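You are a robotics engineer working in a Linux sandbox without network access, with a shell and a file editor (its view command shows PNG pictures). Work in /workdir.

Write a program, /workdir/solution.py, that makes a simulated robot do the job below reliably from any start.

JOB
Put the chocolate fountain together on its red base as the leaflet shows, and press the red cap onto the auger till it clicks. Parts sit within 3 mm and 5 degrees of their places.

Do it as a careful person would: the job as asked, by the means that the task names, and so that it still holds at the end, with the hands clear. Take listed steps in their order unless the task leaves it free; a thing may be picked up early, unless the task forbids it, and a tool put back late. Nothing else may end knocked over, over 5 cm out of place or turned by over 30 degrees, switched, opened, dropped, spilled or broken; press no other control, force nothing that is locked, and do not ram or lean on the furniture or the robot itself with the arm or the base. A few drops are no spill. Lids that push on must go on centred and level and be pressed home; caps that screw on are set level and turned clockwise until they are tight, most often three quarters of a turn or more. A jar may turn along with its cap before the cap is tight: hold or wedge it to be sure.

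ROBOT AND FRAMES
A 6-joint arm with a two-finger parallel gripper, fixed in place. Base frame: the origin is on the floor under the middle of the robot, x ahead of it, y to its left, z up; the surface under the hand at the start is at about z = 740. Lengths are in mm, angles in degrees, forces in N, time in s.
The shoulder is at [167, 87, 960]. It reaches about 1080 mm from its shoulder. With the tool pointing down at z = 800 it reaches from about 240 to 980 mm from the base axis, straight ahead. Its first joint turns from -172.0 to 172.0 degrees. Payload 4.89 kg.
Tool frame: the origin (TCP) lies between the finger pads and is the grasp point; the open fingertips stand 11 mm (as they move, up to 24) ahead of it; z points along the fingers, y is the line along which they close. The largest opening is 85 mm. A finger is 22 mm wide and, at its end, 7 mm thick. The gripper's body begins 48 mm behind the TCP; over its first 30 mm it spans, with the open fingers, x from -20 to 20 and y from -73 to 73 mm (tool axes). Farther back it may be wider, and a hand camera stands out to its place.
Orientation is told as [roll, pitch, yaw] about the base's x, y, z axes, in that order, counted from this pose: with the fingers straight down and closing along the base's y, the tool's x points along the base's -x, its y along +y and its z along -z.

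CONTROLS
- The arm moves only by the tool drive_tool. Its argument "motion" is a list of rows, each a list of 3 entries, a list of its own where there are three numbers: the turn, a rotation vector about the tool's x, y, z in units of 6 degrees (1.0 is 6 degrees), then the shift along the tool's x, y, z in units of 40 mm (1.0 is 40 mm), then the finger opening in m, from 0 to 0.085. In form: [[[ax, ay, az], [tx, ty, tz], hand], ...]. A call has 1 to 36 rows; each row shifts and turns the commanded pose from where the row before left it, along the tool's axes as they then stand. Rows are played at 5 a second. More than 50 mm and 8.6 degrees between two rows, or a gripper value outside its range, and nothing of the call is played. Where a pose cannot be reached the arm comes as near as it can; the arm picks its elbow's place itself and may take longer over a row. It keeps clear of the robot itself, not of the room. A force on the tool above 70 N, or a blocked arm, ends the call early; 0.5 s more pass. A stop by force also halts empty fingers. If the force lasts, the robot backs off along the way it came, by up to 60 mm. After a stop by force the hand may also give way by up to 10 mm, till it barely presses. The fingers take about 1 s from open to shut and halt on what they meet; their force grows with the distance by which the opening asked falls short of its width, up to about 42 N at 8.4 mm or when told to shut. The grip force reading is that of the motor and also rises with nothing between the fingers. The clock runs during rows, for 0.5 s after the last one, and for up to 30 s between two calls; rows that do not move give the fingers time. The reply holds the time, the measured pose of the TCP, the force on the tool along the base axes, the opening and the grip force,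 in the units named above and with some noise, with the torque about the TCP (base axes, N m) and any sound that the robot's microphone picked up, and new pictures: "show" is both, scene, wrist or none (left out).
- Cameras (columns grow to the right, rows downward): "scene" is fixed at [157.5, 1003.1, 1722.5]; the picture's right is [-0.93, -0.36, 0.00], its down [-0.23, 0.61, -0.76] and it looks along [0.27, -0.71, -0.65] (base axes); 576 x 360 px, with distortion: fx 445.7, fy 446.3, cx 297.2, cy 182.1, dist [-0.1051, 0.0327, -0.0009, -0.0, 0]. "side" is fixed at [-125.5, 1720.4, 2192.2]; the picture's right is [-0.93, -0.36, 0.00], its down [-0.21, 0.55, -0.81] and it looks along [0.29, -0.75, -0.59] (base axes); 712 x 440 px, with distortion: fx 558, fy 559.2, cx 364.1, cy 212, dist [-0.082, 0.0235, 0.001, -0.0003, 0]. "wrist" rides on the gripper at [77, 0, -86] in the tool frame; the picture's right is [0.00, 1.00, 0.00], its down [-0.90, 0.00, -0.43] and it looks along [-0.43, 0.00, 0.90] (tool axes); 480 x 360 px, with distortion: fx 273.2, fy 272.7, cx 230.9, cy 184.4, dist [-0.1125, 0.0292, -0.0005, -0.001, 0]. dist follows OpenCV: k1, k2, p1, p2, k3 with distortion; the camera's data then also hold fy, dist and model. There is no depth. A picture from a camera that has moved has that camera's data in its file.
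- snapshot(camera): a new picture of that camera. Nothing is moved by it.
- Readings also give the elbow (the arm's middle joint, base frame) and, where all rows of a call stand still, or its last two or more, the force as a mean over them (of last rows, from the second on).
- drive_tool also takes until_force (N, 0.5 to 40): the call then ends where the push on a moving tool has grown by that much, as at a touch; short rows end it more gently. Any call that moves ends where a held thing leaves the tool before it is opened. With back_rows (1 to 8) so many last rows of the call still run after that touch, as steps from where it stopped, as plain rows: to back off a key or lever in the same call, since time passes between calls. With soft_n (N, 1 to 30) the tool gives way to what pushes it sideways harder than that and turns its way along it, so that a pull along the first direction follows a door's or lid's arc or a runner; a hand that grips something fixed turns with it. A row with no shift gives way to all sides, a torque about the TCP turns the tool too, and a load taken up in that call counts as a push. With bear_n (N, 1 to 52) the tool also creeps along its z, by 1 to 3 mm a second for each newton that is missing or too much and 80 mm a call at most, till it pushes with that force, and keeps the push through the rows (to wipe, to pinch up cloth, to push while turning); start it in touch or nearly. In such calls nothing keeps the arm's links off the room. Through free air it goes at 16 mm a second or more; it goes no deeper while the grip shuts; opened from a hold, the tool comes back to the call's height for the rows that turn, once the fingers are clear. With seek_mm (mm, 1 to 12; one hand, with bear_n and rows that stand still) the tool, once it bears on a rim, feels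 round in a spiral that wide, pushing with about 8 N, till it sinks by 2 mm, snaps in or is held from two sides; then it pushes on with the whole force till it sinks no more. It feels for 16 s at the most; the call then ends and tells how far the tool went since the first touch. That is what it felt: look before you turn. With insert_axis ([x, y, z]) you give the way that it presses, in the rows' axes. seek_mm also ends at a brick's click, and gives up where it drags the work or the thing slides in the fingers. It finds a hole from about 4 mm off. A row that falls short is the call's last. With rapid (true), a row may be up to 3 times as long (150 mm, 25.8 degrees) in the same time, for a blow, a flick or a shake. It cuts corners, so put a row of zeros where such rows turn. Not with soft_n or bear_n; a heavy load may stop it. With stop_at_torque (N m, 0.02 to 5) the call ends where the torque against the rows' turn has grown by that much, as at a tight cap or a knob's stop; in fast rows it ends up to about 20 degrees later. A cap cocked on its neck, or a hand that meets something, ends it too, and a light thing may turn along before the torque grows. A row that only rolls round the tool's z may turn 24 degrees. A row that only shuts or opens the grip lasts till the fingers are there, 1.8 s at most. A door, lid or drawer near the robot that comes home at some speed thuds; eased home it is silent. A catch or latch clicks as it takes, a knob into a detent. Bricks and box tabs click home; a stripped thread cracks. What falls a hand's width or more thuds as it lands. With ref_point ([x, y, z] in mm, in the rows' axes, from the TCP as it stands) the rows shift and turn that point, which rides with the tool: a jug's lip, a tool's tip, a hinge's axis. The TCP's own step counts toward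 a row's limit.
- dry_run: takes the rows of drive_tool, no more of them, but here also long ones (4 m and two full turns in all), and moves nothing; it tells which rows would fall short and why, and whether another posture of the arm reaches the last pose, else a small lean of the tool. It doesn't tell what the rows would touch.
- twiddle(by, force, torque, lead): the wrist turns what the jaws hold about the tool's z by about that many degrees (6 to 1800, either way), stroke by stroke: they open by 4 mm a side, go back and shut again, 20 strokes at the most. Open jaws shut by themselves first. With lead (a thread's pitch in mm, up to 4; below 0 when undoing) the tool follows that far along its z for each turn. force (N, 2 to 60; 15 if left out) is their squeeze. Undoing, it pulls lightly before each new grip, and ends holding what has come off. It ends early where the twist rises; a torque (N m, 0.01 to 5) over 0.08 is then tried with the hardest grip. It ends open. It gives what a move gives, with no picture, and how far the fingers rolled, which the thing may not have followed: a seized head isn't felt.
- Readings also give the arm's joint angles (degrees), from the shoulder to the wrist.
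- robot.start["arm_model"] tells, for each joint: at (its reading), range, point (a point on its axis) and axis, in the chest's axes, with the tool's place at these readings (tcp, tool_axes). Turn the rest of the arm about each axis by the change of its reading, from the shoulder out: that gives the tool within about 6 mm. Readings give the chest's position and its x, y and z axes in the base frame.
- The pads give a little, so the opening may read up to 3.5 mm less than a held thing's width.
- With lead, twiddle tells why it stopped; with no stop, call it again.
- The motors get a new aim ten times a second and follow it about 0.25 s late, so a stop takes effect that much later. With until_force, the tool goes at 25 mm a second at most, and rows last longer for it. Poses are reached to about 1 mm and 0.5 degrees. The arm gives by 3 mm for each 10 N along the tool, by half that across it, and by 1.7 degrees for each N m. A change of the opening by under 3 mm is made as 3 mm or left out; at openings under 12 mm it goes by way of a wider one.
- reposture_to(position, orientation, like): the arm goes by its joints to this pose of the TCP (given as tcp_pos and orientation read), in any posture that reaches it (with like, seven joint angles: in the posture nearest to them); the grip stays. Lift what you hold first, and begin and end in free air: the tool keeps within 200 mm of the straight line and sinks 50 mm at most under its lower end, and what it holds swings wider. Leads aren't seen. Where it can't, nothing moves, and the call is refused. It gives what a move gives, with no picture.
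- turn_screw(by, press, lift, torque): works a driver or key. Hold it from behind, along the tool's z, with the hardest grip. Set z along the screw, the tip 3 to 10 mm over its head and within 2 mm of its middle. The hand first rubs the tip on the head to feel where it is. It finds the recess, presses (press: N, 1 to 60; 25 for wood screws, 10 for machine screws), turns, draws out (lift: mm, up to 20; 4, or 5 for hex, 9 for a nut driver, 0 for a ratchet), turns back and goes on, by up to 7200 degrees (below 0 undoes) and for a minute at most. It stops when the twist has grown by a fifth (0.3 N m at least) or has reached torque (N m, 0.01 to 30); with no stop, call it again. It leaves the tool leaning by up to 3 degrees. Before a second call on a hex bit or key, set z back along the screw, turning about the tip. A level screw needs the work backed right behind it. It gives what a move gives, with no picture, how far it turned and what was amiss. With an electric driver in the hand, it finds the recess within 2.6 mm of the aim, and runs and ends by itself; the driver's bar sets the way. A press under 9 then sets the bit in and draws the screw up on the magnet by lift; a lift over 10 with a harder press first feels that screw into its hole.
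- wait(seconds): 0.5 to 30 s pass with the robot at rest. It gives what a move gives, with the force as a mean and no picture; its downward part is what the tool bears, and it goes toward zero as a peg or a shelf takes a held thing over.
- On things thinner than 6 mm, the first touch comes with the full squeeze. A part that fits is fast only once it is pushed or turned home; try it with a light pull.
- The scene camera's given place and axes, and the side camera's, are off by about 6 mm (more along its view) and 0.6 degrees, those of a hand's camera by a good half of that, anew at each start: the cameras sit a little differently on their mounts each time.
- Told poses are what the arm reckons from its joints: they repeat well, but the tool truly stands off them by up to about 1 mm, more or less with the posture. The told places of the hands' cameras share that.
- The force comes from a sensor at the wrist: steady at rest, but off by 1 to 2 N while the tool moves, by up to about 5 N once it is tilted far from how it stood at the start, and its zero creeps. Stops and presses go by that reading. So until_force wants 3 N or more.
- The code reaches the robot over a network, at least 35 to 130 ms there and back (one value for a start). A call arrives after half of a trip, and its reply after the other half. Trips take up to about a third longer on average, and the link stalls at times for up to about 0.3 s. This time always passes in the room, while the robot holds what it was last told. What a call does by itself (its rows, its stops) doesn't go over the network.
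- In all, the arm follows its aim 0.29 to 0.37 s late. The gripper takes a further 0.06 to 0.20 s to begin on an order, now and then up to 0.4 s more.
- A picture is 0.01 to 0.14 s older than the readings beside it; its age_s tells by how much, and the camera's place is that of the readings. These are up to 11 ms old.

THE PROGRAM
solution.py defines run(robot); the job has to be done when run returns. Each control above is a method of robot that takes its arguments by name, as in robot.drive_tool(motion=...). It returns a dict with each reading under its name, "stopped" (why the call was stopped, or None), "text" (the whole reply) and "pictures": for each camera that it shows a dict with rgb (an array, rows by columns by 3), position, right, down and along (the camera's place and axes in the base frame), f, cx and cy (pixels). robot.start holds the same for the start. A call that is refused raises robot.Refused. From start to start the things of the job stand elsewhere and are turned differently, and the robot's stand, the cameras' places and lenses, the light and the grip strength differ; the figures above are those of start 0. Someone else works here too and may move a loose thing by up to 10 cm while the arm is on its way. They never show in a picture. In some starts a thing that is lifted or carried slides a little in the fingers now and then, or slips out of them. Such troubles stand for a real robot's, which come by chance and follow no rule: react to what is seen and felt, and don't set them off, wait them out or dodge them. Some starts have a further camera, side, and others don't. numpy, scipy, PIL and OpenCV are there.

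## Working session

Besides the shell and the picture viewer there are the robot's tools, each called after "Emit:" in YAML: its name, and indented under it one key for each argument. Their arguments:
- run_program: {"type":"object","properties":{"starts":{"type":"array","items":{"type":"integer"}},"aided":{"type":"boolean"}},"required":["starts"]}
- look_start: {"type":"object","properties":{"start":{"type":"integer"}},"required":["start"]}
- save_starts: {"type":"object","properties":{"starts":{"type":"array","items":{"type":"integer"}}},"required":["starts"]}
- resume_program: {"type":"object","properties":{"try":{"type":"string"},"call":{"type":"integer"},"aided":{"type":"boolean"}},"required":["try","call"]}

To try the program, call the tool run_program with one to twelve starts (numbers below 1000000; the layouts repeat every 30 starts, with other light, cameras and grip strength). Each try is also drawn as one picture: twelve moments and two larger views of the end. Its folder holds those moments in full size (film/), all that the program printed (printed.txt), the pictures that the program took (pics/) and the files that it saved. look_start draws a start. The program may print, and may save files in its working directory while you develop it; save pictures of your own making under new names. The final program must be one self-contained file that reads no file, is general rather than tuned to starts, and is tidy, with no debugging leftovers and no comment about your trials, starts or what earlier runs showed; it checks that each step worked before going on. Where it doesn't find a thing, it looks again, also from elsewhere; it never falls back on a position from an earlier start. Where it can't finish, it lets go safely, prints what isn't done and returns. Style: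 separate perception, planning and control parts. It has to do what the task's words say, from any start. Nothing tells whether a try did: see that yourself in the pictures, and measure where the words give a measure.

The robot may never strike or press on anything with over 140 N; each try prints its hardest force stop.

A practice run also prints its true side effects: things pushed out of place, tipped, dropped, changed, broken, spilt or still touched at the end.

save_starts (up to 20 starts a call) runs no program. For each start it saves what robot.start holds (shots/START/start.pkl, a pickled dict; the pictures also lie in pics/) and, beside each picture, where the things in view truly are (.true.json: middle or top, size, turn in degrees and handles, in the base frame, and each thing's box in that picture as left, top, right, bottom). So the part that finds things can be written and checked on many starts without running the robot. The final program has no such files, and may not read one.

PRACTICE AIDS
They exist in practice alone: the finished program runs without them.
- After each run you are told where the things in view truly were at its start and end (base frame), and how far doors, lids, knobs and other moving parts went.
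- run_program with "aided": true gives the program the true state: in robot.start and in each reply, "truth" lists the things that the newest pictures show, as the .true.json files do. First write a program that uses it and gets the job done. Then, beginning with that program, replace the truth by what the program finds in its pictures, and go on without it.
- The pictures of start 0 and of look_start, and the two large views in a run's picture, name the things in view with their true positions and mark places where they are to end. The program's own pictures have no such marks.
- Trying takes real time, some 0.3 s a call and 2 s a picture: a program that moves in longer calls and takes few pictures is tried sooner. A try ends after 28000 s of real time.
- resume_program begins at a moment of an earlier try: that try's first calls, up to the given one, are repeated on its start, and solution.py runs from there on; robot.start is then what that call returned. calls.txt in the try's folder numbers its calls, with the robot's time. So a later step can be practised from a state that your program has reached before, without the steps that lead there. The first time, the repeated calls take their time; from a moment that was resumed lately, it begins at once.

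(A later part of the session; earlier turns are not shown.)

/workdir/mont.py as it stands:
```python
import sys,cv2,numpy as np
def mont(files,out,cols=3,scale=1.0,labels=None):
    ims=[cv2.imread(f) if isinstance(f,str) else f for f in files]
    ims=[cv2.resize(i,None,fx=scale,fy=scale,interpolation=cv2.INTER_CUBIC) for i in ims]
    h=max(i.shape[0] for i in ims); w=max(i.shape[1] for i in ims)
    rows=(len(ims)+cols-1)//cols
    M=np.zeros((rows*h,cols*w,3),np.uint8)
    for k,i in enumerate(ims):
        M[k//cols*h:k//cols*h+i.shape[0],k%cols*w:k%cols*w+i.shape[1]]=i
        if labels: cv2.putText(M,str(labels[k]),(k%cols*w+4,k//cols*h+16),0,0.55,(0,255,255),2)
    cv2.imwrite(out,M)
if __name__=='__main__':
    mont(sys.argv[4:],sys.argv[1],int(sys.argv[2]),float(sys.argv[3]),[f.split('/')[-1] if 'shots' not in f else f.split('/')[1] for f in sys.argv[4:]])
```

View /workdir/v/a.png

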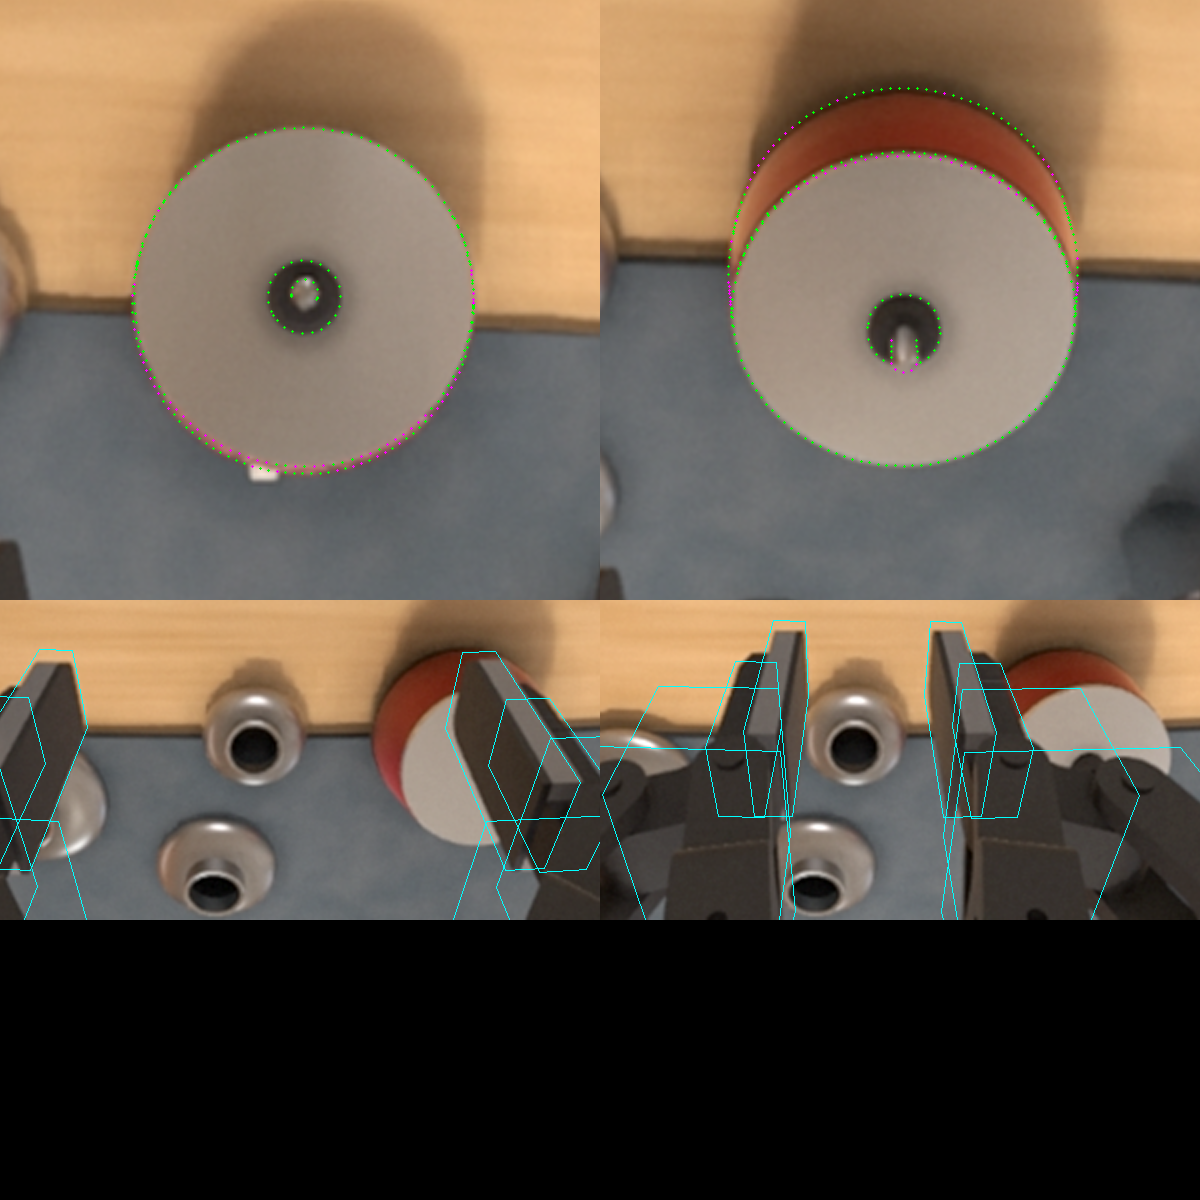

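```bash
cd /workdir && ls -la && cat src/00_geometry.py && cat src/10_models.py
```

```text
total 56
drwxr-xr-x  9 agent agent 4096 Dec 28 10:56 .
drwxr-xr-x 22 root  root  4096 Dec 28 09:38 ..
drwxr-xr-x  2 agent agent 4096 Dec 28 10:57 dev
-rw-r--r--  1 agent agent  778 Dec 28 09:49 mont.py
drwxr-xr-x  2 agent agent 4096 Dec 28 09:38 pics
drwxr-xr-x 15 agent agent 4096 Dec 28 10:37 runs
drwxr-xr-x 36 agent agent 4096 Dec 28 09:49 shots
-rw-r--r--  1 agent agent 5019 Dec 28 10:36 solution.py
drwxr-xr-x  2 agent agent 4096 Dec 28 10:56 src
drwxr-xr-x  3 agent agent 4096 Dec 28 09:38 start0
-rw-r--r--  1 agent agent  614 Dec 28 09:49 tab.py
drwxr-xr-x  2 agent agent 4096 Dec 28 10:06 v
"""Assemble the chocolate fountain on its red base and press the cap onto the auger.

The file has five parts: geometry and models, perception, planning, control and the job.
Lengths are in mm, angles in degrees, forces in N.  A pose is a 4 x 4 matrix; a part's pose
has its origin in the middle of the part's underside and its z along the part's axis.
"""
from dataclasses import dataclass, replace
from functools import cached_property
from itertools import product

import cv2
import numpy as np
from scipy.spatial.transform import Rotation

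# ======================================================================================
# Geometry
# ======================================================================================

X, Y, Z = np.eye(3)


def unit(v):
    return v / np.maximum(np.linalg.norm(v, axis=-1, keepdims=True), 1e-12)


def frame(axes=np.eye(3), origin=(0, 0, 0)):
    pose = np.eye(4)
    pose[:3, :3], pose[:3, 3] = axes, origin
    return pose


def shift(offset):
    return frame(origin=offset)


def turn(rotation_vector, about=(0, 0, 0)):
    """The rotation by a rotation vector (degrees) about a point."""
    axes = Rotation.from_rotvec(rotation_vector, degrees=True).as_matrix()
    return frame(axes, about - axes @ about)


def inverse(pose):
    return frame(pose[:3, :3].T, -pose[:3, :3].T @ pose[:3, 3])


def mapped(pose, points):
    return points @ pose[:3, :3].T + pose[:3, 3]


def origin_of(pose):
    return pose[:3, 3]


def axis_of(pose):
    return pose[:3, 2]


def rotation_of(pose):
    return Rotation.from_matrix(pose[:3, :3]).as_rotvec(degrees=True)


def angle_between(a, b):
    return np.degrees(np.arctan2(np.linalg.norm(np.cross(a, b)), a @ b))


def heading(azimuth):
    return np.array([np.cos(np.radians(azimuth)), np.sin(np.radians(azimuth)), 0.0])


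def azimuth_of(v):
    return np.degrees(np.arctan2(v[1], v[0]))


def leaning(azimuth, tilt):
    """The rotation that tips the z axis by tilt towards azimuth."""
    return turn(tilt * heading(azimuth + 90))


def aligned(pose, axis, origin):
    """The pose, turned the least so that its z lies along axis, and put at origin."""
    swing = unit(np.cross(axis_of(pose), axis)) * angle_between(axis_of(pose), axis)
    return frame((turn(swing) @ pose)[:3, :3], origin)


def lattice(reach, step):
    """Offsets on a regular grid that spans -reach to reach along each axis."""
    counts = np.round(np.asarray(reach) / step).astype(int)
    return np.stack(np.meshgrid(*(np.arange(-n, n + 1) * step for n in counts)), -1).reshape(-1, 3)


# ======================================================================================
# Models of the parts, the furniture and the hand
# ======================================================================================

TABLE_Z = 740.0
BOARD_THICKNESS = 9.0
BOARD_Z = TABLE_Z + BOARD_THICKNESS

# How a corner of a profile shows in a picture.
SMOOTH, CREASE, HOLE, UNSEEN = range(4)


class Solid:
    """A solid of revolution; its profile (radius, height, mark) runs anticlockwise."""

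    def __init__(self, profile, tone="colour"):
        self.r, self.z, self.mark = np.array(profile, float).T
        self.tone = tone
        dr, dz = np.roll(self.r, -1) - self.r, np.roll(self.z, -1) - self.z
        self.length = np.hypot(dr, dz)
        self.tr, self.tz = dr / self.length, dz / self.length
        self.convex = np.roll(self.tr, 1) * self.tz - np.roll(self.tz, 1) * self.tr > 0
        self.radius, self.height = self.r.max(), self.z.max()
        self.middle = Z * self.height / 2

    def rings(self, spacing):
        """Corner index and angle of evenly spaced points on the corners' circles."""
        counts = np.where(self.r > 0, np.maximum(2 * np.pi * self.r / spacing, 10), 0).astype(int)
        corner = np.repeat(np.arange(len(counts)), counts)
        return corner, np.concatenate([np.arange(n) * 2 * np.pi / max(n, 1) for n in counts])

    def contour(self, eye, spacing):
        """Points where edges would show from eye, their tangents, and the way to their bright side."""
        distance, bearing = np.hypot(eye[0], eye[1]) + 1e-9, np.arctan2(eye[1], eye[0])
        corner, angle = self.rings(spacing)
        r, z, mark = self.r[corner], self.z[corner], self.mark[corner]
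        before, after = (self.tz[side] * (distance * np.cos(angle - bearing) - r) - self.tr[side] * (eye[2] - z) > 0
                         for side in (corner - 1, corner))
        outline = (before != after) & self.convex[corner]
        keep = (mark != UNSEEN) & (outline | (mark != SMOOTH) & (before | after))
        out = np.stack([np.cos(angle), np.sin(angle), 0 * angle], -1)[keep]
        pieces = [(out * r[keep, None] + Z * z[keep, None], np.cross(Z, out), out * (mark[keep, None] == HOLE))]
        for side in np.flatnonzero(self.tz > 0.1):
            cosine = (self.r[side] + self.tr[side] / self.tz[side] * (eye[2] - self.z[side])) / distance
            if abs(cosine) < 1:
                count = max(int(self.length[side] / spacing), 1)
                run = (np.arange(count)[:, None] + 0.5) * self.length[side] / count
                for sign in (-1, 1):
                    out = heading(np.degrees(bearing + sign * np.arccos(cosine)))
                    tangent = out * self.tr[side] + Z * self.tz[side]
                    points = out * self.r[side] + Z * self.z[side] + run * tangent
                    pieces.append((points, tangent + 0 * points, 0 * points))
        return tuple(np.concatenate(column) for column in zip(*pieces))

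    def hides(self, points, eye):
        """Which of the points lie behind the solid's surface as seen from eye."""
        ray = unit(eye - points)
        x, y, z, dx, dy, dz = np.hstack([points, ray]).T[:, :, None]
        level, slope = self.tz * self.r + self.tr * (z - self.z), self.tr * dz
        a = self.tz ** 2 * (dx * dx + dy * dy) - slope ** 2 + 1e-12
        b = self.tz ** 2 * (x * dx + y * dy) - level * slope
        c = self.tz ** 2 * (x * x + y * y) - level ** 2
        root = np.sqrt(np.maximum(b * b - a * c, 0))
        t = np.stack([(root - b) / a, (-root - b) / a])
        dr, dh = np.hypot(x + t * dx, y + t * dy) - self.r, z + t * dz - self.z
        run, off = dr * self.tr + dh * self.tz, dr * self.tz - dh * self.tr
        return ((t > 0.7) & (run > 0) & (run < self.length) & (np.abs(off) < 0.02)).any(axis=(0, 2))

    def distance(self, points):
        """How far the points are from the surface."""
        dr, dz = np.hypot(points[:, :1], points[:, 1:2]) - self.r, points[:, 2:] - self.z
        run = np.clip(dr * self.tr + dz * self.tz, 0, self.length)
        return np.hypot(dr - run * self.tr, dz - run * self.tz).min(axis=1)

    @cached_property
    def skin(self):
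        """Points some 5 mm apart all over the surface."""
        circles = []
        for r, z, tr, tz, length in zip(self.r, self.z, self.tr, self.tz, self.length):
            for run in np.arange(0, length, 5.0):
                angle = np.linspace(0, 2 * np.pi, int(1.3 * (r + run * tr)) + 1, endpoint=False)
                circles.append(np.stack([(r + run * tr) * np.cos(angle), (r + run * tr) * np.sin(angle),
                                         0 * angle + z + run * tz], -1))
        return np.concatenate(circles)


class Screw(Solid):
    """A solid of revolution with a right-handed flight wound round it."""

    def __init__(self, profile, radius, pitch, start, end):
        super().__init__(profile)
        self.radius, self.pitch, self.start, self.end = radius, pitch, start, end

    def flight(self, spacing):
        turns = (self.end - self.start) / self.pitch
        angle = np.arange(0, 2 * np.pi * turns, spacing / self.radius)
        out = np.stack([np.cos(angle), np.sin(angle), 0 * angle], -1)
        rise = self.pitch / (2 * np.pi)
        return out * self.radius + Z * (self.start + rise * angle[:, None]), unit(np.cross(Z, out) * self.radius + Z * rise)

    def contour(self, eye, spacing):
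        points, tangents = self.flight(spacing)
        return tuple(np.concatenate(pair) for pair in zip(super().contour(eye, spacing), (points, tangents, 0 * points)))

    def hides(self, points, eye):
        ray = unit(eye - points)
        a = (ray[:, :2] ** 2).sum(1) + 1e-9
        b = (points * ray)[:, :2].sum(1)
        root = np.sqrt(np.maximum(b * b - a * ((points[:, :2] ** 2).sum(1) - self.radius ** 2), 0))
        enter, leave = np.maximum((-b - root) / a, 1.0), (root - b) / a
        chord = points[:, None] + np.linspace(enter, leave, 12).T[:, :, None] * ray[:, None]
        wound = np.unwrap(np.arctan2(chord[..., 1], chord[..., 0])) / (2 * np.pi)
        lap = np.floor((chord[..., 2] - self.start) / self.pitch - wound)
        among = (chord[:, 1:, 2] > self.start) & (chord[:, 1:, 2] < self.end)
        return super().hides(points, eye) | (leave > enter) & ((np.diff(lap) != 0) & among).any(1)

    def distance(self, points):
        beside = np.hypot(points[:, 0], points[:, 1]) - self.radius
        beyond = np.maximum(self.start - points[:, 2], points[:, 2] - self.end)
        return np.minimum(super().distance(points), np.hypot(np.maximum(beside, 0), np.maximum(beyond, 0)))

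    @cached_property
    def skin(self):
        return np.concatenate([super().skin, self.flight(4.0)[0]])


class Panel:
    """A flat rectangle, given by its middle and two half sides, that is greyer than the wood."""

    tone = "wood"

    def __init__(self, middle, half_a, half_b):
        self.middle, self.halves = np.array(middle, float), np.array([half_a, half_b], float)
        self.radius = np.linalg.norm(self.halves.sum(0))

    def contour(self, eye, spacing):
        pieces = []
        for (across, along), sign in product((self.halves, self.halves[::-1]), (-1, 1)):
            run = np.linspace(-0.93, 0.93, int(2 * np.linalg.norm(along) / spacing) + 2)[:, None]
            points = self.middle + sign * across + run * along
            pieces.append((points, unit(along) + 0 * points, sign * unit(across) + 0 * points))
        return tuple(np.concatenate(column) for column in zip(*pieces))

    def hides(self, points, eye):
        normal = np.cross(*self.halves)
        share = (self.middle - points) @ normal / ((eye - points) @ normal)
        hit = points + share[:, None] * (eye - points) - self.middle
        return (share > 0.01) & (share < 1) & (np.abs(hit @ np.linalg.pinv(self.halves)) < 1).all(1)

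    @cached_property
    def skin(self):
        runs = (np.linspace(-1, 1, int(np.linalg.norm(half) / 4)) for half in self.halves)
        return self.middle + np.stack(np.meshgrid(*runs), -1).reshape(-1, 2) @ self.halves


def tier_shape(bore, radius):
    collar, span = bore + 2.7, radius - bore - 2.7
    return Solid([(bore, 15, CREASE), (radius - 3, 0, UNSEEN), (radius, 0, CREASE),
                  (radius - 0.05 * span, 4, SMOOTH), (radius - 0.22 * span, 8.5, SMOOTH),
                  (radius - 0.55 * span, 13, SMOOTH), (collar, 16, CREASE), (collar, 30, CREASE), (bore, 30, HOLE)])


BASE_SHAPE = Solid([(0, 0, UNSEEN), (63, 0, UNSEEN), (65, 5, SMOOTH), (63, 30, SMOOTH), (57, 58, SMOOTH),
                    (56.2, 58.2, CREASE), (56, 62, CREASE), (11.7, 62, HOLE), (11.7, 67, SMOOTH),
                    (8.7, 70, SMOOTH), (4, 70, SMOOTH), (4, 85, SMOOTH), (2, 88, SMOOTH), (0, 88, UNSEEN)])
BASIN_SHAPE = Solid([(12.4, 0, UNSEEN), (60, 0, SMOOTH), (80, 35, SMOOTH), (81, 36, CREASE), (75.8, 36, CREASE),
                     (58, 4, UNSEEN), (29.2, 4, SMOOTH), (29.2, 26, CREASE), (27.4, 26, HOLE), (26, 20, UNSEEN),
                     (26, 4, UNSEEN), (12.4, 4, CREASE)])
AUGER_SHAPE = Screw([(0, 0, UNSEEN), (8, 0, SMOOTH), (8, 21, SMOOTH), (5, 26, SMOOTH), (5, 132, SMOOTH),
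                     (9, 137, SMOOTH), (9, 141, CREASE), (4, 141, CREASE), (4, 150.5, SMOOTH), (3, 152, CREASE),
                     (0, 152, UNSEEN)], radius=12, pitch=20, start=10, end=130)
TOWER_SHAPE = Solid([(23, 0, UNSEEN), (25.3, 0, SMOOTH), (25.3, 58, CREASE), (22.3, 58, UNSEEN),
                     (22.3, 86, CREASE), (19.3, 86, UNSEEN), (19.3, 114, CREASE), (16.2, 114, UNSEEN),
                     (16.2, 142, CREASE), (14.4, 142, HOLE), (14.4, 50, UNSEEN)])
CROWN_SHAPE = Solid([(17, 0, UNSEEN), (20, 0, SMOOTH), (20, 8, UNSEEN), (27, 12, SMOOTH), (27, 22, CREASE),
                     (25.8, 22, CREASE), (25.8, 14, UNSEEN), (13.2, 10.5, CREASE), (13.2, 8, UNSEEN), (17, 8, UNSEEN)])
CAP_SHAPE = Solid([(5.5, 0, CREASE), (11, 0, CREASE), (11, 25, SMOOTH), (9, 28, CREASE), (0, 28, UNSEEN),
                   (0, 14, UNSEEN), (4.3, 14, UNSEEN), (4.3, 1.5, UNSEEN)])
BOARD = Panel((0, 0, BOARD_THICKNESS), (140, 0, 0), (0, 380, 0))
LEAFLET = Panel((92, 0, 132), (92, 0, 131), (0, 210, 0))


@dataclass(frozen=True, eq=False)
class Part:
    """A part of the fountain; heights are along its axis."""

    name: str
    shape: Solid
    seat: float      # height of its place over the underside of the base
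    width: float     # its diameter where it is gripped
    grip: float      # height on it to which the fingers reach down
    entry: float     # how far over its place it comes clear of the parts below


BASE = Part("base", BASE_SHAPE, 0, 8, 72, 0)
BASIN = Part("basin", BASIN_SHAPE, 62, 58.4, 9, 26)
AUGER = Part("auger", AUGER_SHAPE, 70, 24, 114, 19)
TOWER = Part("tower", TOWER_SHAPE, 66, 32.4, 118, 156)
LARGE_TIER = Part("large tier", tier_shape(22.9, 60), 108, 51.4, 20, 114)
MIDDLE_TIER = Part("middle tier", tier_shape(19.9, 49), 136, 45.4, 19, 86)
SMALL_TIER = Part("small tier", tier_shape(16.9, 38), 163.5, 39.4, 19, 59)
CROWN = Part("crown", CROWN_SHAPE, 200, 54, 10, 22)
CAP = Part("cap", CAP_SHAPE, 211, 22, 13, 11)
ORDER = (BASE, BASIN, AUGER, TOWER, LARGE_TIER, MIDDLE_TIER, SMALL_TIER, CROWN, CAP)

FULL_OPENING = 85.0
FINGER_HALF_WIDTH = 11.0
TOOL_DOWN = turn(180 * Y)


def fingertip(opening):
    """How far the fingertips stand ahead of the TCP; the fingers swing on parallel links."""
    return np.sqrt(57.5 ** 2 - (opening / 2 - 5.5) ** 2) - 33


def finger_boxes(opening):
    """Boxes (low corner, high corner) in the tool frame that enclose both fingers."""
    inner, tip = opening / 2, fingertip(opening)
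    boxes = np.array([[(-11, inner, tip - 38), (11, inner + 7.5, tip)],
                      [(-9, inner + 5, tip - 40), (9, inner + 14, tip - 14)],
                      [(-19, inner + 1, tip - 60), (19, inner + 22, tip - 36)],
                      [(-20, inner / 2 + 6, -80), (20, inner + 32, tip - 52)]])
    return np.concatenate([boxes, np.sort(boxes * (1, -1, 1), axis=1)])


HAND_BOXES = np.array([[(-20, -38, -80), (20, 38, -48)],       # palm
                       [(-40, -40, -200), (40, 40, -78)],      # body and flange
                       [(-58, -22, -135), (-30, 22, -85)],     # connector
                       [(30, -12, -135), (80, 12, -95)],       # camera bracket
                       [(58, -20, -122), (104, 20, -76)]])     # camera
```

```bash
cd /workdir && cat src/20_perception.py && cat dev/kit.py && cat dev/t_cal.py
```

```text
# ======================================================================================
# Perception: models are laid over the edges in the hand camera's pictures
# ======================================================================================


@dataclass(frozen=True, eq=False)
class Body:
    """A shape at a pose, with the share of its contour that the pictures bear out."""

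    shape: object
    pose: np.ndarray
    support: float = 0.0

    def moved(self, motion):
        return replace(self, pose=motion @ self.pose)

    def point(self, height):
        """The point of its axis at that height."""
        return mapped(self.pose, Z * height)

    @property
    def middle(self):
        return mapped(self.pose, self.shape.middle)

    @property
    def axis(self):
        return axis_of(self.pose)

    @property
    def skin(self):
        return mapped(self.pose, self.shape.skin)

    def hides(self, points, eye):
        back = inverse(self.pose)
        return self.shape.hides(mapped(back, points), mapped(back, eye))


class Mount:
    """Where the hand camera sits in the tool frame; calibration corrects it."""

    def __init__(self, pose):
        self.pose = pose


class Layer:
    """One rendering of a picture, and maps of the edges in it."""

    def __init__(self, image):
        self.image = cv2.GaussianBlur(image, (0, 0), 0.6)
        self.maps = {}

    @cached_property
    def edges(self):
        """Thin edges as unit vectors: their doubled angle, and the way to their bright side."""
        smooth = cv2.GaussianBlur(self.image, (0, 0), 0.6)
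        gx, gy = (cv2.Sobel(smooth, cv2.CV_32F, *order, scale=1 / 8) for order in ((1, 0), (0, 1)))
        doubled = ((gx + 1j * gy) ** 2).mean(2)
        strength, across = np.sqrt(np.abs(doubled)), np.exp(0.5j * np.angle(doubled)).astype(np.complex64)
        rows, columns = np.indices(strength.shape, np.float32)
        ahead, behind = (cv2.remap(strength, columns + s * across.real, rows + s * across.imag, cv2.INTER_LINEAR)
                         for s in (1, -1))
        weight = (strength >= ahead) * (strength >= behind) * strength ** 2 / (strength ** 2 + 3.0 ** 2)
        bright = across * np.sign(gx.mean(2) * across.real + gy.mean(2) * across.imag)
        return np.dstack([(across ** 2).real, (across ** 2).imag, bright.real, bright.imag]) * weight[..., None]

    def spread(self, blur):
        """The edge map, widened so that near misses count too."""
        if blur not in self.maps:
            pairs = (cv2.GaussianBlur(self.edges, (0, 0), blur) * 2.5 * blur).reshape(*self.image.shape[:2], 2, 2)
            pairs /= np.maximum(np.linalg.norm(pairs, axis=-1, keepdims=True), 1)
            self.maps[blur] = pairs.reshape(-1, 4)
        return self.maps[blur]

    def nearest_edge(self, pixels, normals, signed, reach):
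        """For each pixel: how far along its normal the likeliest edge lies, and how clear that is."""
        offsets = np.arange(-reach - 1, reach + 1.01, 0.5)
        sideways = normals[:, None, ::-1] * (1, -1)
        line = pixels[:, None] + offsets[:, None] * normals[:, None]
        left, middle, right = (cv2.remap(self.image, (line + s * sideways).astype(np.float32), None, cv2.INTER_CUBIC)
                               for s in (-1.2, 0, 1.2))
        profile = (left + middle + right) / 3
        across, along = profile[:, 2:] - profile[:, :-2], (right - left)[:, 1:-1] / 2.4
        slope = np.sqrt((across ** 2).mean(2))
        slope[signed[:, None] & (across.mean(2) < 0)] = 0
        a, b, c = slope[:, :-2], slope[:, 1:-1], slope[:, 2:]
        parallel = (along[:, 1:-1] ** 2).mean(2) < 0.25 * b ** 2
        clarity = (b > a) * (b >= c) * parallel * b ** 2 / (b ** 2 + 4.0 ** 2)
        place = offsets[2:-2] + 0.25 * np.clip((a - c) / np.minimum(a - 2 * b + c, -1e-6), -1, 1)
        best = np.arange(len(pixels)), np.argmax(clarity * np.exp(-(place / reach) ** 2), axis=1)
        return place[best], clarity[best]


class View:
    """A picture of the hand camera, and how the hand stood for it."""

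    def __init__(self, picture, tool, opening, mount):
        self.rgb = np.asarray(picture["rgb"], np.float32)
        self.focal = np.array([picture["f"], picture.get("fy", picture["f"])])
        self.centre = np.array([picture["cx"], picture["cy"]])
        self.distortion = [float(k) for k in picture.get("dist", np.zeros(5))]
        self.tool, self.opening, self.mount = tool, opening, mount
        self.layers = {}

    @property
    def camera(self):
        return self.tool @ self.mount.pose

    def layer(self, tone):
        if tone not in self.layers:
            red, green, blue = cv2.split(self.rgb)
            channels = {"colour": self.rgb,
                        "wood": np.dstack([150 * (red - blue) / (red + blue + 20)] * 3),
                        "red": np.dstack([150 * np.maximum((red - green) / (red + green + 20) - 0.25, 0)] * 3)}
            self.layers[tone] = Layer(channels[tone])
        return self.layers[tone]

    def lens(self, local):
        """Pixels of points that are given in the camera's frame."""
        depth = np.maximum(local[..., 2], 1.0)
        x, y = np.clip(local[..., 0] / depth, -1.5, 1.5), np.clip(local[..., 1] / depth, -1.5, 1.5)
        k1, k2, p1, p2, k3 = self.distortion
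        rr = x * x + y * y
        gain = 1 + rr * (k1 + rr * (k2 + rr * k3))
        bent = np.stack([x * gain + 2 * p1 * x * y + p2 * (rr + 2 * x * x),
                         y * gain + 2 * p2 * x * y + p1 * (rr + 2 * y * y)], -1)
        return bent * self.focal.astype(bent.dtype) + self.centre.astype(bent.dtype)

    def project(self, points):
        return self.lens(mapped(inverse(self.camera), points))

    def in_frame(self, pixels):
        rows, columns = self.rgb.shape[:2]
        return (pixels[..., 0] > 3) & (pixels[..., 0] < columns - 4) & (pixels[..., 1] > 3) & (pixels[..., 1] < rows - 4)

    def behind_fingers(self, points):
        eye = origin_of(self.mount.pose)
        rays = (mapped(inverse(self.tool), points) - eye)[:, None, None] + 1e-9
        shares = (finger_boxes(self.opening) + [[-0.7], [0.7]] - eye) / rays
        return (shares.min(2).max(2) < np.minimum(shares.max(2).min(2), 1)).any(1)

    @cached_property
    def unobstructed(self):
        """The pixels that the fingers leave free, as a flat mask."""
        mask = np.ones(self.rgb.shape[:2], np.uint8)
        for box in finger_boxes(self.opening):
            corners = self.lens(mapped(inverse(self.mount.pose), np.array(list(product(*box.T)))))
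            cv2.fillConvexPoly(mask, cv2.convexHull(np.round(corners).astype(np.int32)), 0)
        return cv2.erode(mask, np.ones((5, 5), np.uint8)).ravel().astype(bool)

    def trace(self, body, spacing, others=(), cropped=True):
        """The body's visible contour, every few pixels: points, pixels, normals, and which normals are signed."""
        eye = origin_of(self.camera)
        pitch = spacing * np.linalg.norm(body.middle - eye) / self.focal[0]
        points, tangents, bright = body.shape.contour(mapped(inverse(body.pose), eye), pitch)
        points, tangents, bright = mapped(body.pose, points), tangents @ body.pose[:3, :3].T, bright @ body.pose[:3, :3].T
        pixels = self.project(points)
        keep = self.in_frame(pixels) & ~self.behind_fingers(points) if cropped else np.ones(len(points), bool)
        for blocker in (body, *others):
            keep[keep] = ~blocker.hides(points[keep], eye)
        points, pixels, tangents, bright = points[keep], pixels[keep], tangents[keep], bright[keep]
        normals = unit(self.project(points + 0.1 * tangents) - pixels)[:, ::-1] * (1, -1)
        side = np.sign(((self.project(points + 0.1 * bright) - pixels) * normals).sum(1))
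        signed = bright.any(axis=1)
        return points, pixels, normals * np.where(signed, side, 1)[:, None], signed


def match(body, views, offsets, blur, tone=None, spacing=5.0, others=(), held=False):
    """How well the body's contour lies on edges when it is shifted by each of the offsets."""
    total, count = np.zeros(len(offsets)), np.zeros(len(offsets))
    for view in views:
        pixel = view.project(body.middle + offsets)
        if np.abs((pixel - view.centre) / view.centre).max(1).min() > 1.6:
            continue
        points, _, normals, signed = view.trace(body, spacing, others, cropped=held)
        nx, ny = normals.T
        pattern = np.stack([(nx * nx - ny * ny) * ~signed, 2 * nx * ny * ~signed, nx * signed, ny * signed], -1)
        to_camera = inverse(view.camera)
        pixels = view.lens(mapped(to_camera, points).astype(np.float32)
                           + (offsets @ to_camera[:3, :3].T).astype(np.float32)[:, None])
        seen = view.in_frame(pixels)
        whole = (pixels + 0.5).astype(np.int32)
        index = (whole[..., 1] * view.rgb.shape[1] + whole[..., 0]) * seen
        if not held:
            seen &= view.unobstructed[index]
        edges = view.layer(tone or body.shape.tone).spread(blur).take(index, axis=0)
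        total += (np.einsum("npk,pk->np", edges, pattern.astype(np.float32)) * seen).sum(1)
        count += seen.sum(1)
    return total / (count + 100 / spacing)


def best_matches(guesses, views, offsets, blur, keep=1, **options):
    """The guesses that match best, each shifted by its best offset."""
    scored = []
    for guess in guesses:
        scores = match(guess, views, offsets, blur, **options)
        scored.append(replace(guess.moved(shift(offsets[scores.argmax()])), support=scores.max()))
    return sorted(scored, key=lambda body: -body.support)[:keep]


def edge_equations(body, view, others, reach, pivot):
    """How far the contour is off its edges, how sure each edge is, and how the contour moves
    with the body (shift, then turn about pivot) and with the camera on its mount."""
    points, pixels, normals, signed = view.trace(body, 2.5, others)
    if not len(points):
        return np.zeros(0), np.zeros(0), np.zeros((0, 12))
    misses, clarity = view.layer(body.shape.tone).nearest_edge(pixels, normals, signed, reach)
    to_camera = inverse(view.camera)
    local = mapped(to_camera, points)
    local_rate = np.stack([((view.lens(local + 0.01 * step) - pixels) * normals).sum(1) * 100 for step in (X, Y, Z)], -1)
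    rate = local_rate @ to_camera[:3, :3]
    return misses, clarity, np.hstack([rate, np.radians(np.cross(points - pivot, rate)),
                                       -local_rate, -np.radians(np.cross(local, local_rate))])


def fit(bodies, views, others=(), reaches=(3, 3, 2, 2, 1.5, 1.5, 1.5), give=(5.0, 10.0), calibrate=False):
    """Move the bodies as one until their contours lie on the edges in the views.

    give tells how far (mm, degrees) the bodies may well be off, as two numbers or as six.
    With calibrate the camera's mount is corrected too.
    """
    size = 12 if calibrate else 6
    stiffness = np.r_[np.repeat(give, 6 // len(give)), [3.0] * 3, [0.5] * 3][:size] ** -2.0
    gone, support = np.zeros(size), 0.0
    for reach in reaches:
        pivot = np.mean([body.middle for body in bodies], axis=0)
        misses, clarity, rates = map(np.concatenate, zip(*(
            edge_equations(body, view, [*others, *(b for b in bodies if b is not body)], reach, pivot)
            for body in bodies for view in views)))
        rates, step = rates[:, :size], np.zeros(size)
        for _ in range(3):
            weights = clarity / (1 + ((misses - rates @ step) / (0.3 * reach)) ** 2) ** 2
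            step = np.linalg.solve(rates.T @ (weights[:, None] * rates) + np.diag(stiffness),
                                   rates.T @ (weights * misses) - stiffness * gone)
        gone += step
        support = (clarity * np.exp(-((misses - rates @ step) / 0.7) ** 2)).sum() / (len(misses) + 20)
        bodies = [body.moved(shift(step[:3]) @ turn(step[3:6], pivot)) for body in bodies]
        if calibrate:
            views[0].mount.pose = views[0].mount.pose @ shift(step[6:9]) @ turn(step[9:])
    return [replace(body, support=support) for body in bodies]

import sys,glob,pickle,os,time,json
sys.path.insert(0,'/workdir')
exec(''.join(open(f).read() for f in sorted(glob.glob('/workdir/src/*.py'))))
from mont import mont
np.set_printoptions(precision=2,suppress=True,linewidth=200)
MOUNT0=frame(Rotation.from_matrix(np.array([[0,1,0],[-0.9024,0,-0.4309],[-0.4309,0,0.9024]]).T).as_matrix(),(77,0,-86.6))
KEY=dict(base=BASE,basin=BASIN,au=AUGER,tw=TOWER,lt=LARGE_TIER,mt=MIDDLE_TIER,st=SMALL_TIER,cr=CROWN,cap=CAP)
TN=dict(base='fountain base',basin='fountain basin',au='auger',tw='fountain tower',lt='large tier',mt='middle tier',st='small tier',cr='fountain crown',cap='auger cap')
def load(f,mount,mode='tool'):
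    d=pickle.load(open(f,'rb')); w=d['pic']
    cam=frame(Rotation.from_matrix(np.array([w['right'],w['down'],w['along']]).T).as_matrix(),w['position'])
    tool=frame(d['R'],d['p'])
    if mode=='cam': tool=cam@inverse(MOUNT0)
    if mode=='mix': tool=frame((cam@inverse(MOUNT0))[:3,:3],d['p'])
    return View(w,tool,d['w'],mount)
def truth(s):
    T={}
    for f in glob.glob(f'/workdir/shots/{s%30}/pics/*.true.json'):
        for t in json.load(open(f))['things']: T[t['name']]=t
    if os.path.exists(f'/workdir/runs/008_start{s%30}/truth.pkl'): T.update(pickle.load(open(f'/workdir/runs/008_start{s%30}/truth.pkl','rb')))
    return T
def draw(view,bodies,S=3,crop=None,others=(),fingers=False,gam=0.8):
    im=cv2.resize((255*(view.rgb[:,:,::-1]/255)**gam).astype('u1'),None,fx=S,fy=S,interpolation=cv2.INTER_CUBIC)
    for b in bodies:
        P,u,n,sg=view.trace(b,3.0,[*others,*(o for o in bodies if o is not b)])
        if not len(u): continue
        m,c=view.layer(b.shape.tone).nearest_edge(u,n,sg,1.5)
        for p,mm,cc in zip(u,m,c):
            cv2.circle(im,tuple(np.round(((p+0.5)*S-0.5)).astype(int)),1 if S>2 else 0,(0,255,0) if abs(mm)<0.7 and cc>0.4 else (255,0,255),-1)
    if fingers:
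        for box in finger_boxes(view.opening):
            c=view.lens(mapped(inverse(view.mount.pose),np.array(list(product(*box.T)))))
            cv2.polylines(im,[cv2.convexHull(np.round((c+.5)*S-.5).astype(np.int32))],True,(255,255,0))
    if crop:
        c=np.clip(view.project(bodies[0].middle),crop,np.array([480,360])-crop).astype(int); im=im[(c[1]-crop)*S:(c[1]+crop)*S,(c[0]-crop)*S:(c[0]+crop)*S]
    return im.copy()
exec(open('/workdir/dev/kit.py').read())
out={}
for s in (7,2,3,4,10,14,23,28):
    t=truth(s)['fountain base']
    for mode in ('tool','mix','cam'):
        m=Mount(MOUNT0.copy()); V=[load(f,m,mode) for f in sorted(glob.glob(f'runs/008_start{s}/cal*.pkl'))]
        t0=time.time()
        G=[Body(BASE_SHAPE,shift(t['centre'])@leaning(180,k)@shift(-44*Z)) for k in (0,4,8)]
        b=best_matches(G,V,lattice((4,4,4),2),3.0)
        b=fit(b,V,reaches=(8,8,6,4,4,3,2,2,1.5,1.5),calibrate=True)[0]
        d=inverse(MOUNT0)@m.pose
        per=np.array([fit([b],[v],reaches=(2,1.5,1.5),give=(5,.01))[0].point(62)-b.point(62) for v in V])
        print(s,mode,'sup %.2f'%b.support,origin_of(m.pose),rotation_of(d),'err',b.middle-t['centre'],'tilt %.2f/%d'%(angle_between(b.axis,Z),t['tilt']),'scatter',per.std(0),'%.1fs'%(time.time()-t0))
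        out[s,mode]=(m.pose,b.pose)
    if s==3: ims=[draw(v,[b],3,100) for v in V[:2]]+[draw(load(f'runs/008_start{s}/fing{w}.pkl',m),[],2,fingers=True)[400:,200:800] for w in (85,30)]
pickle.dump(out,open('dev/cals.pkl','wb'))
mont(ims,'v/a.png',2)
```

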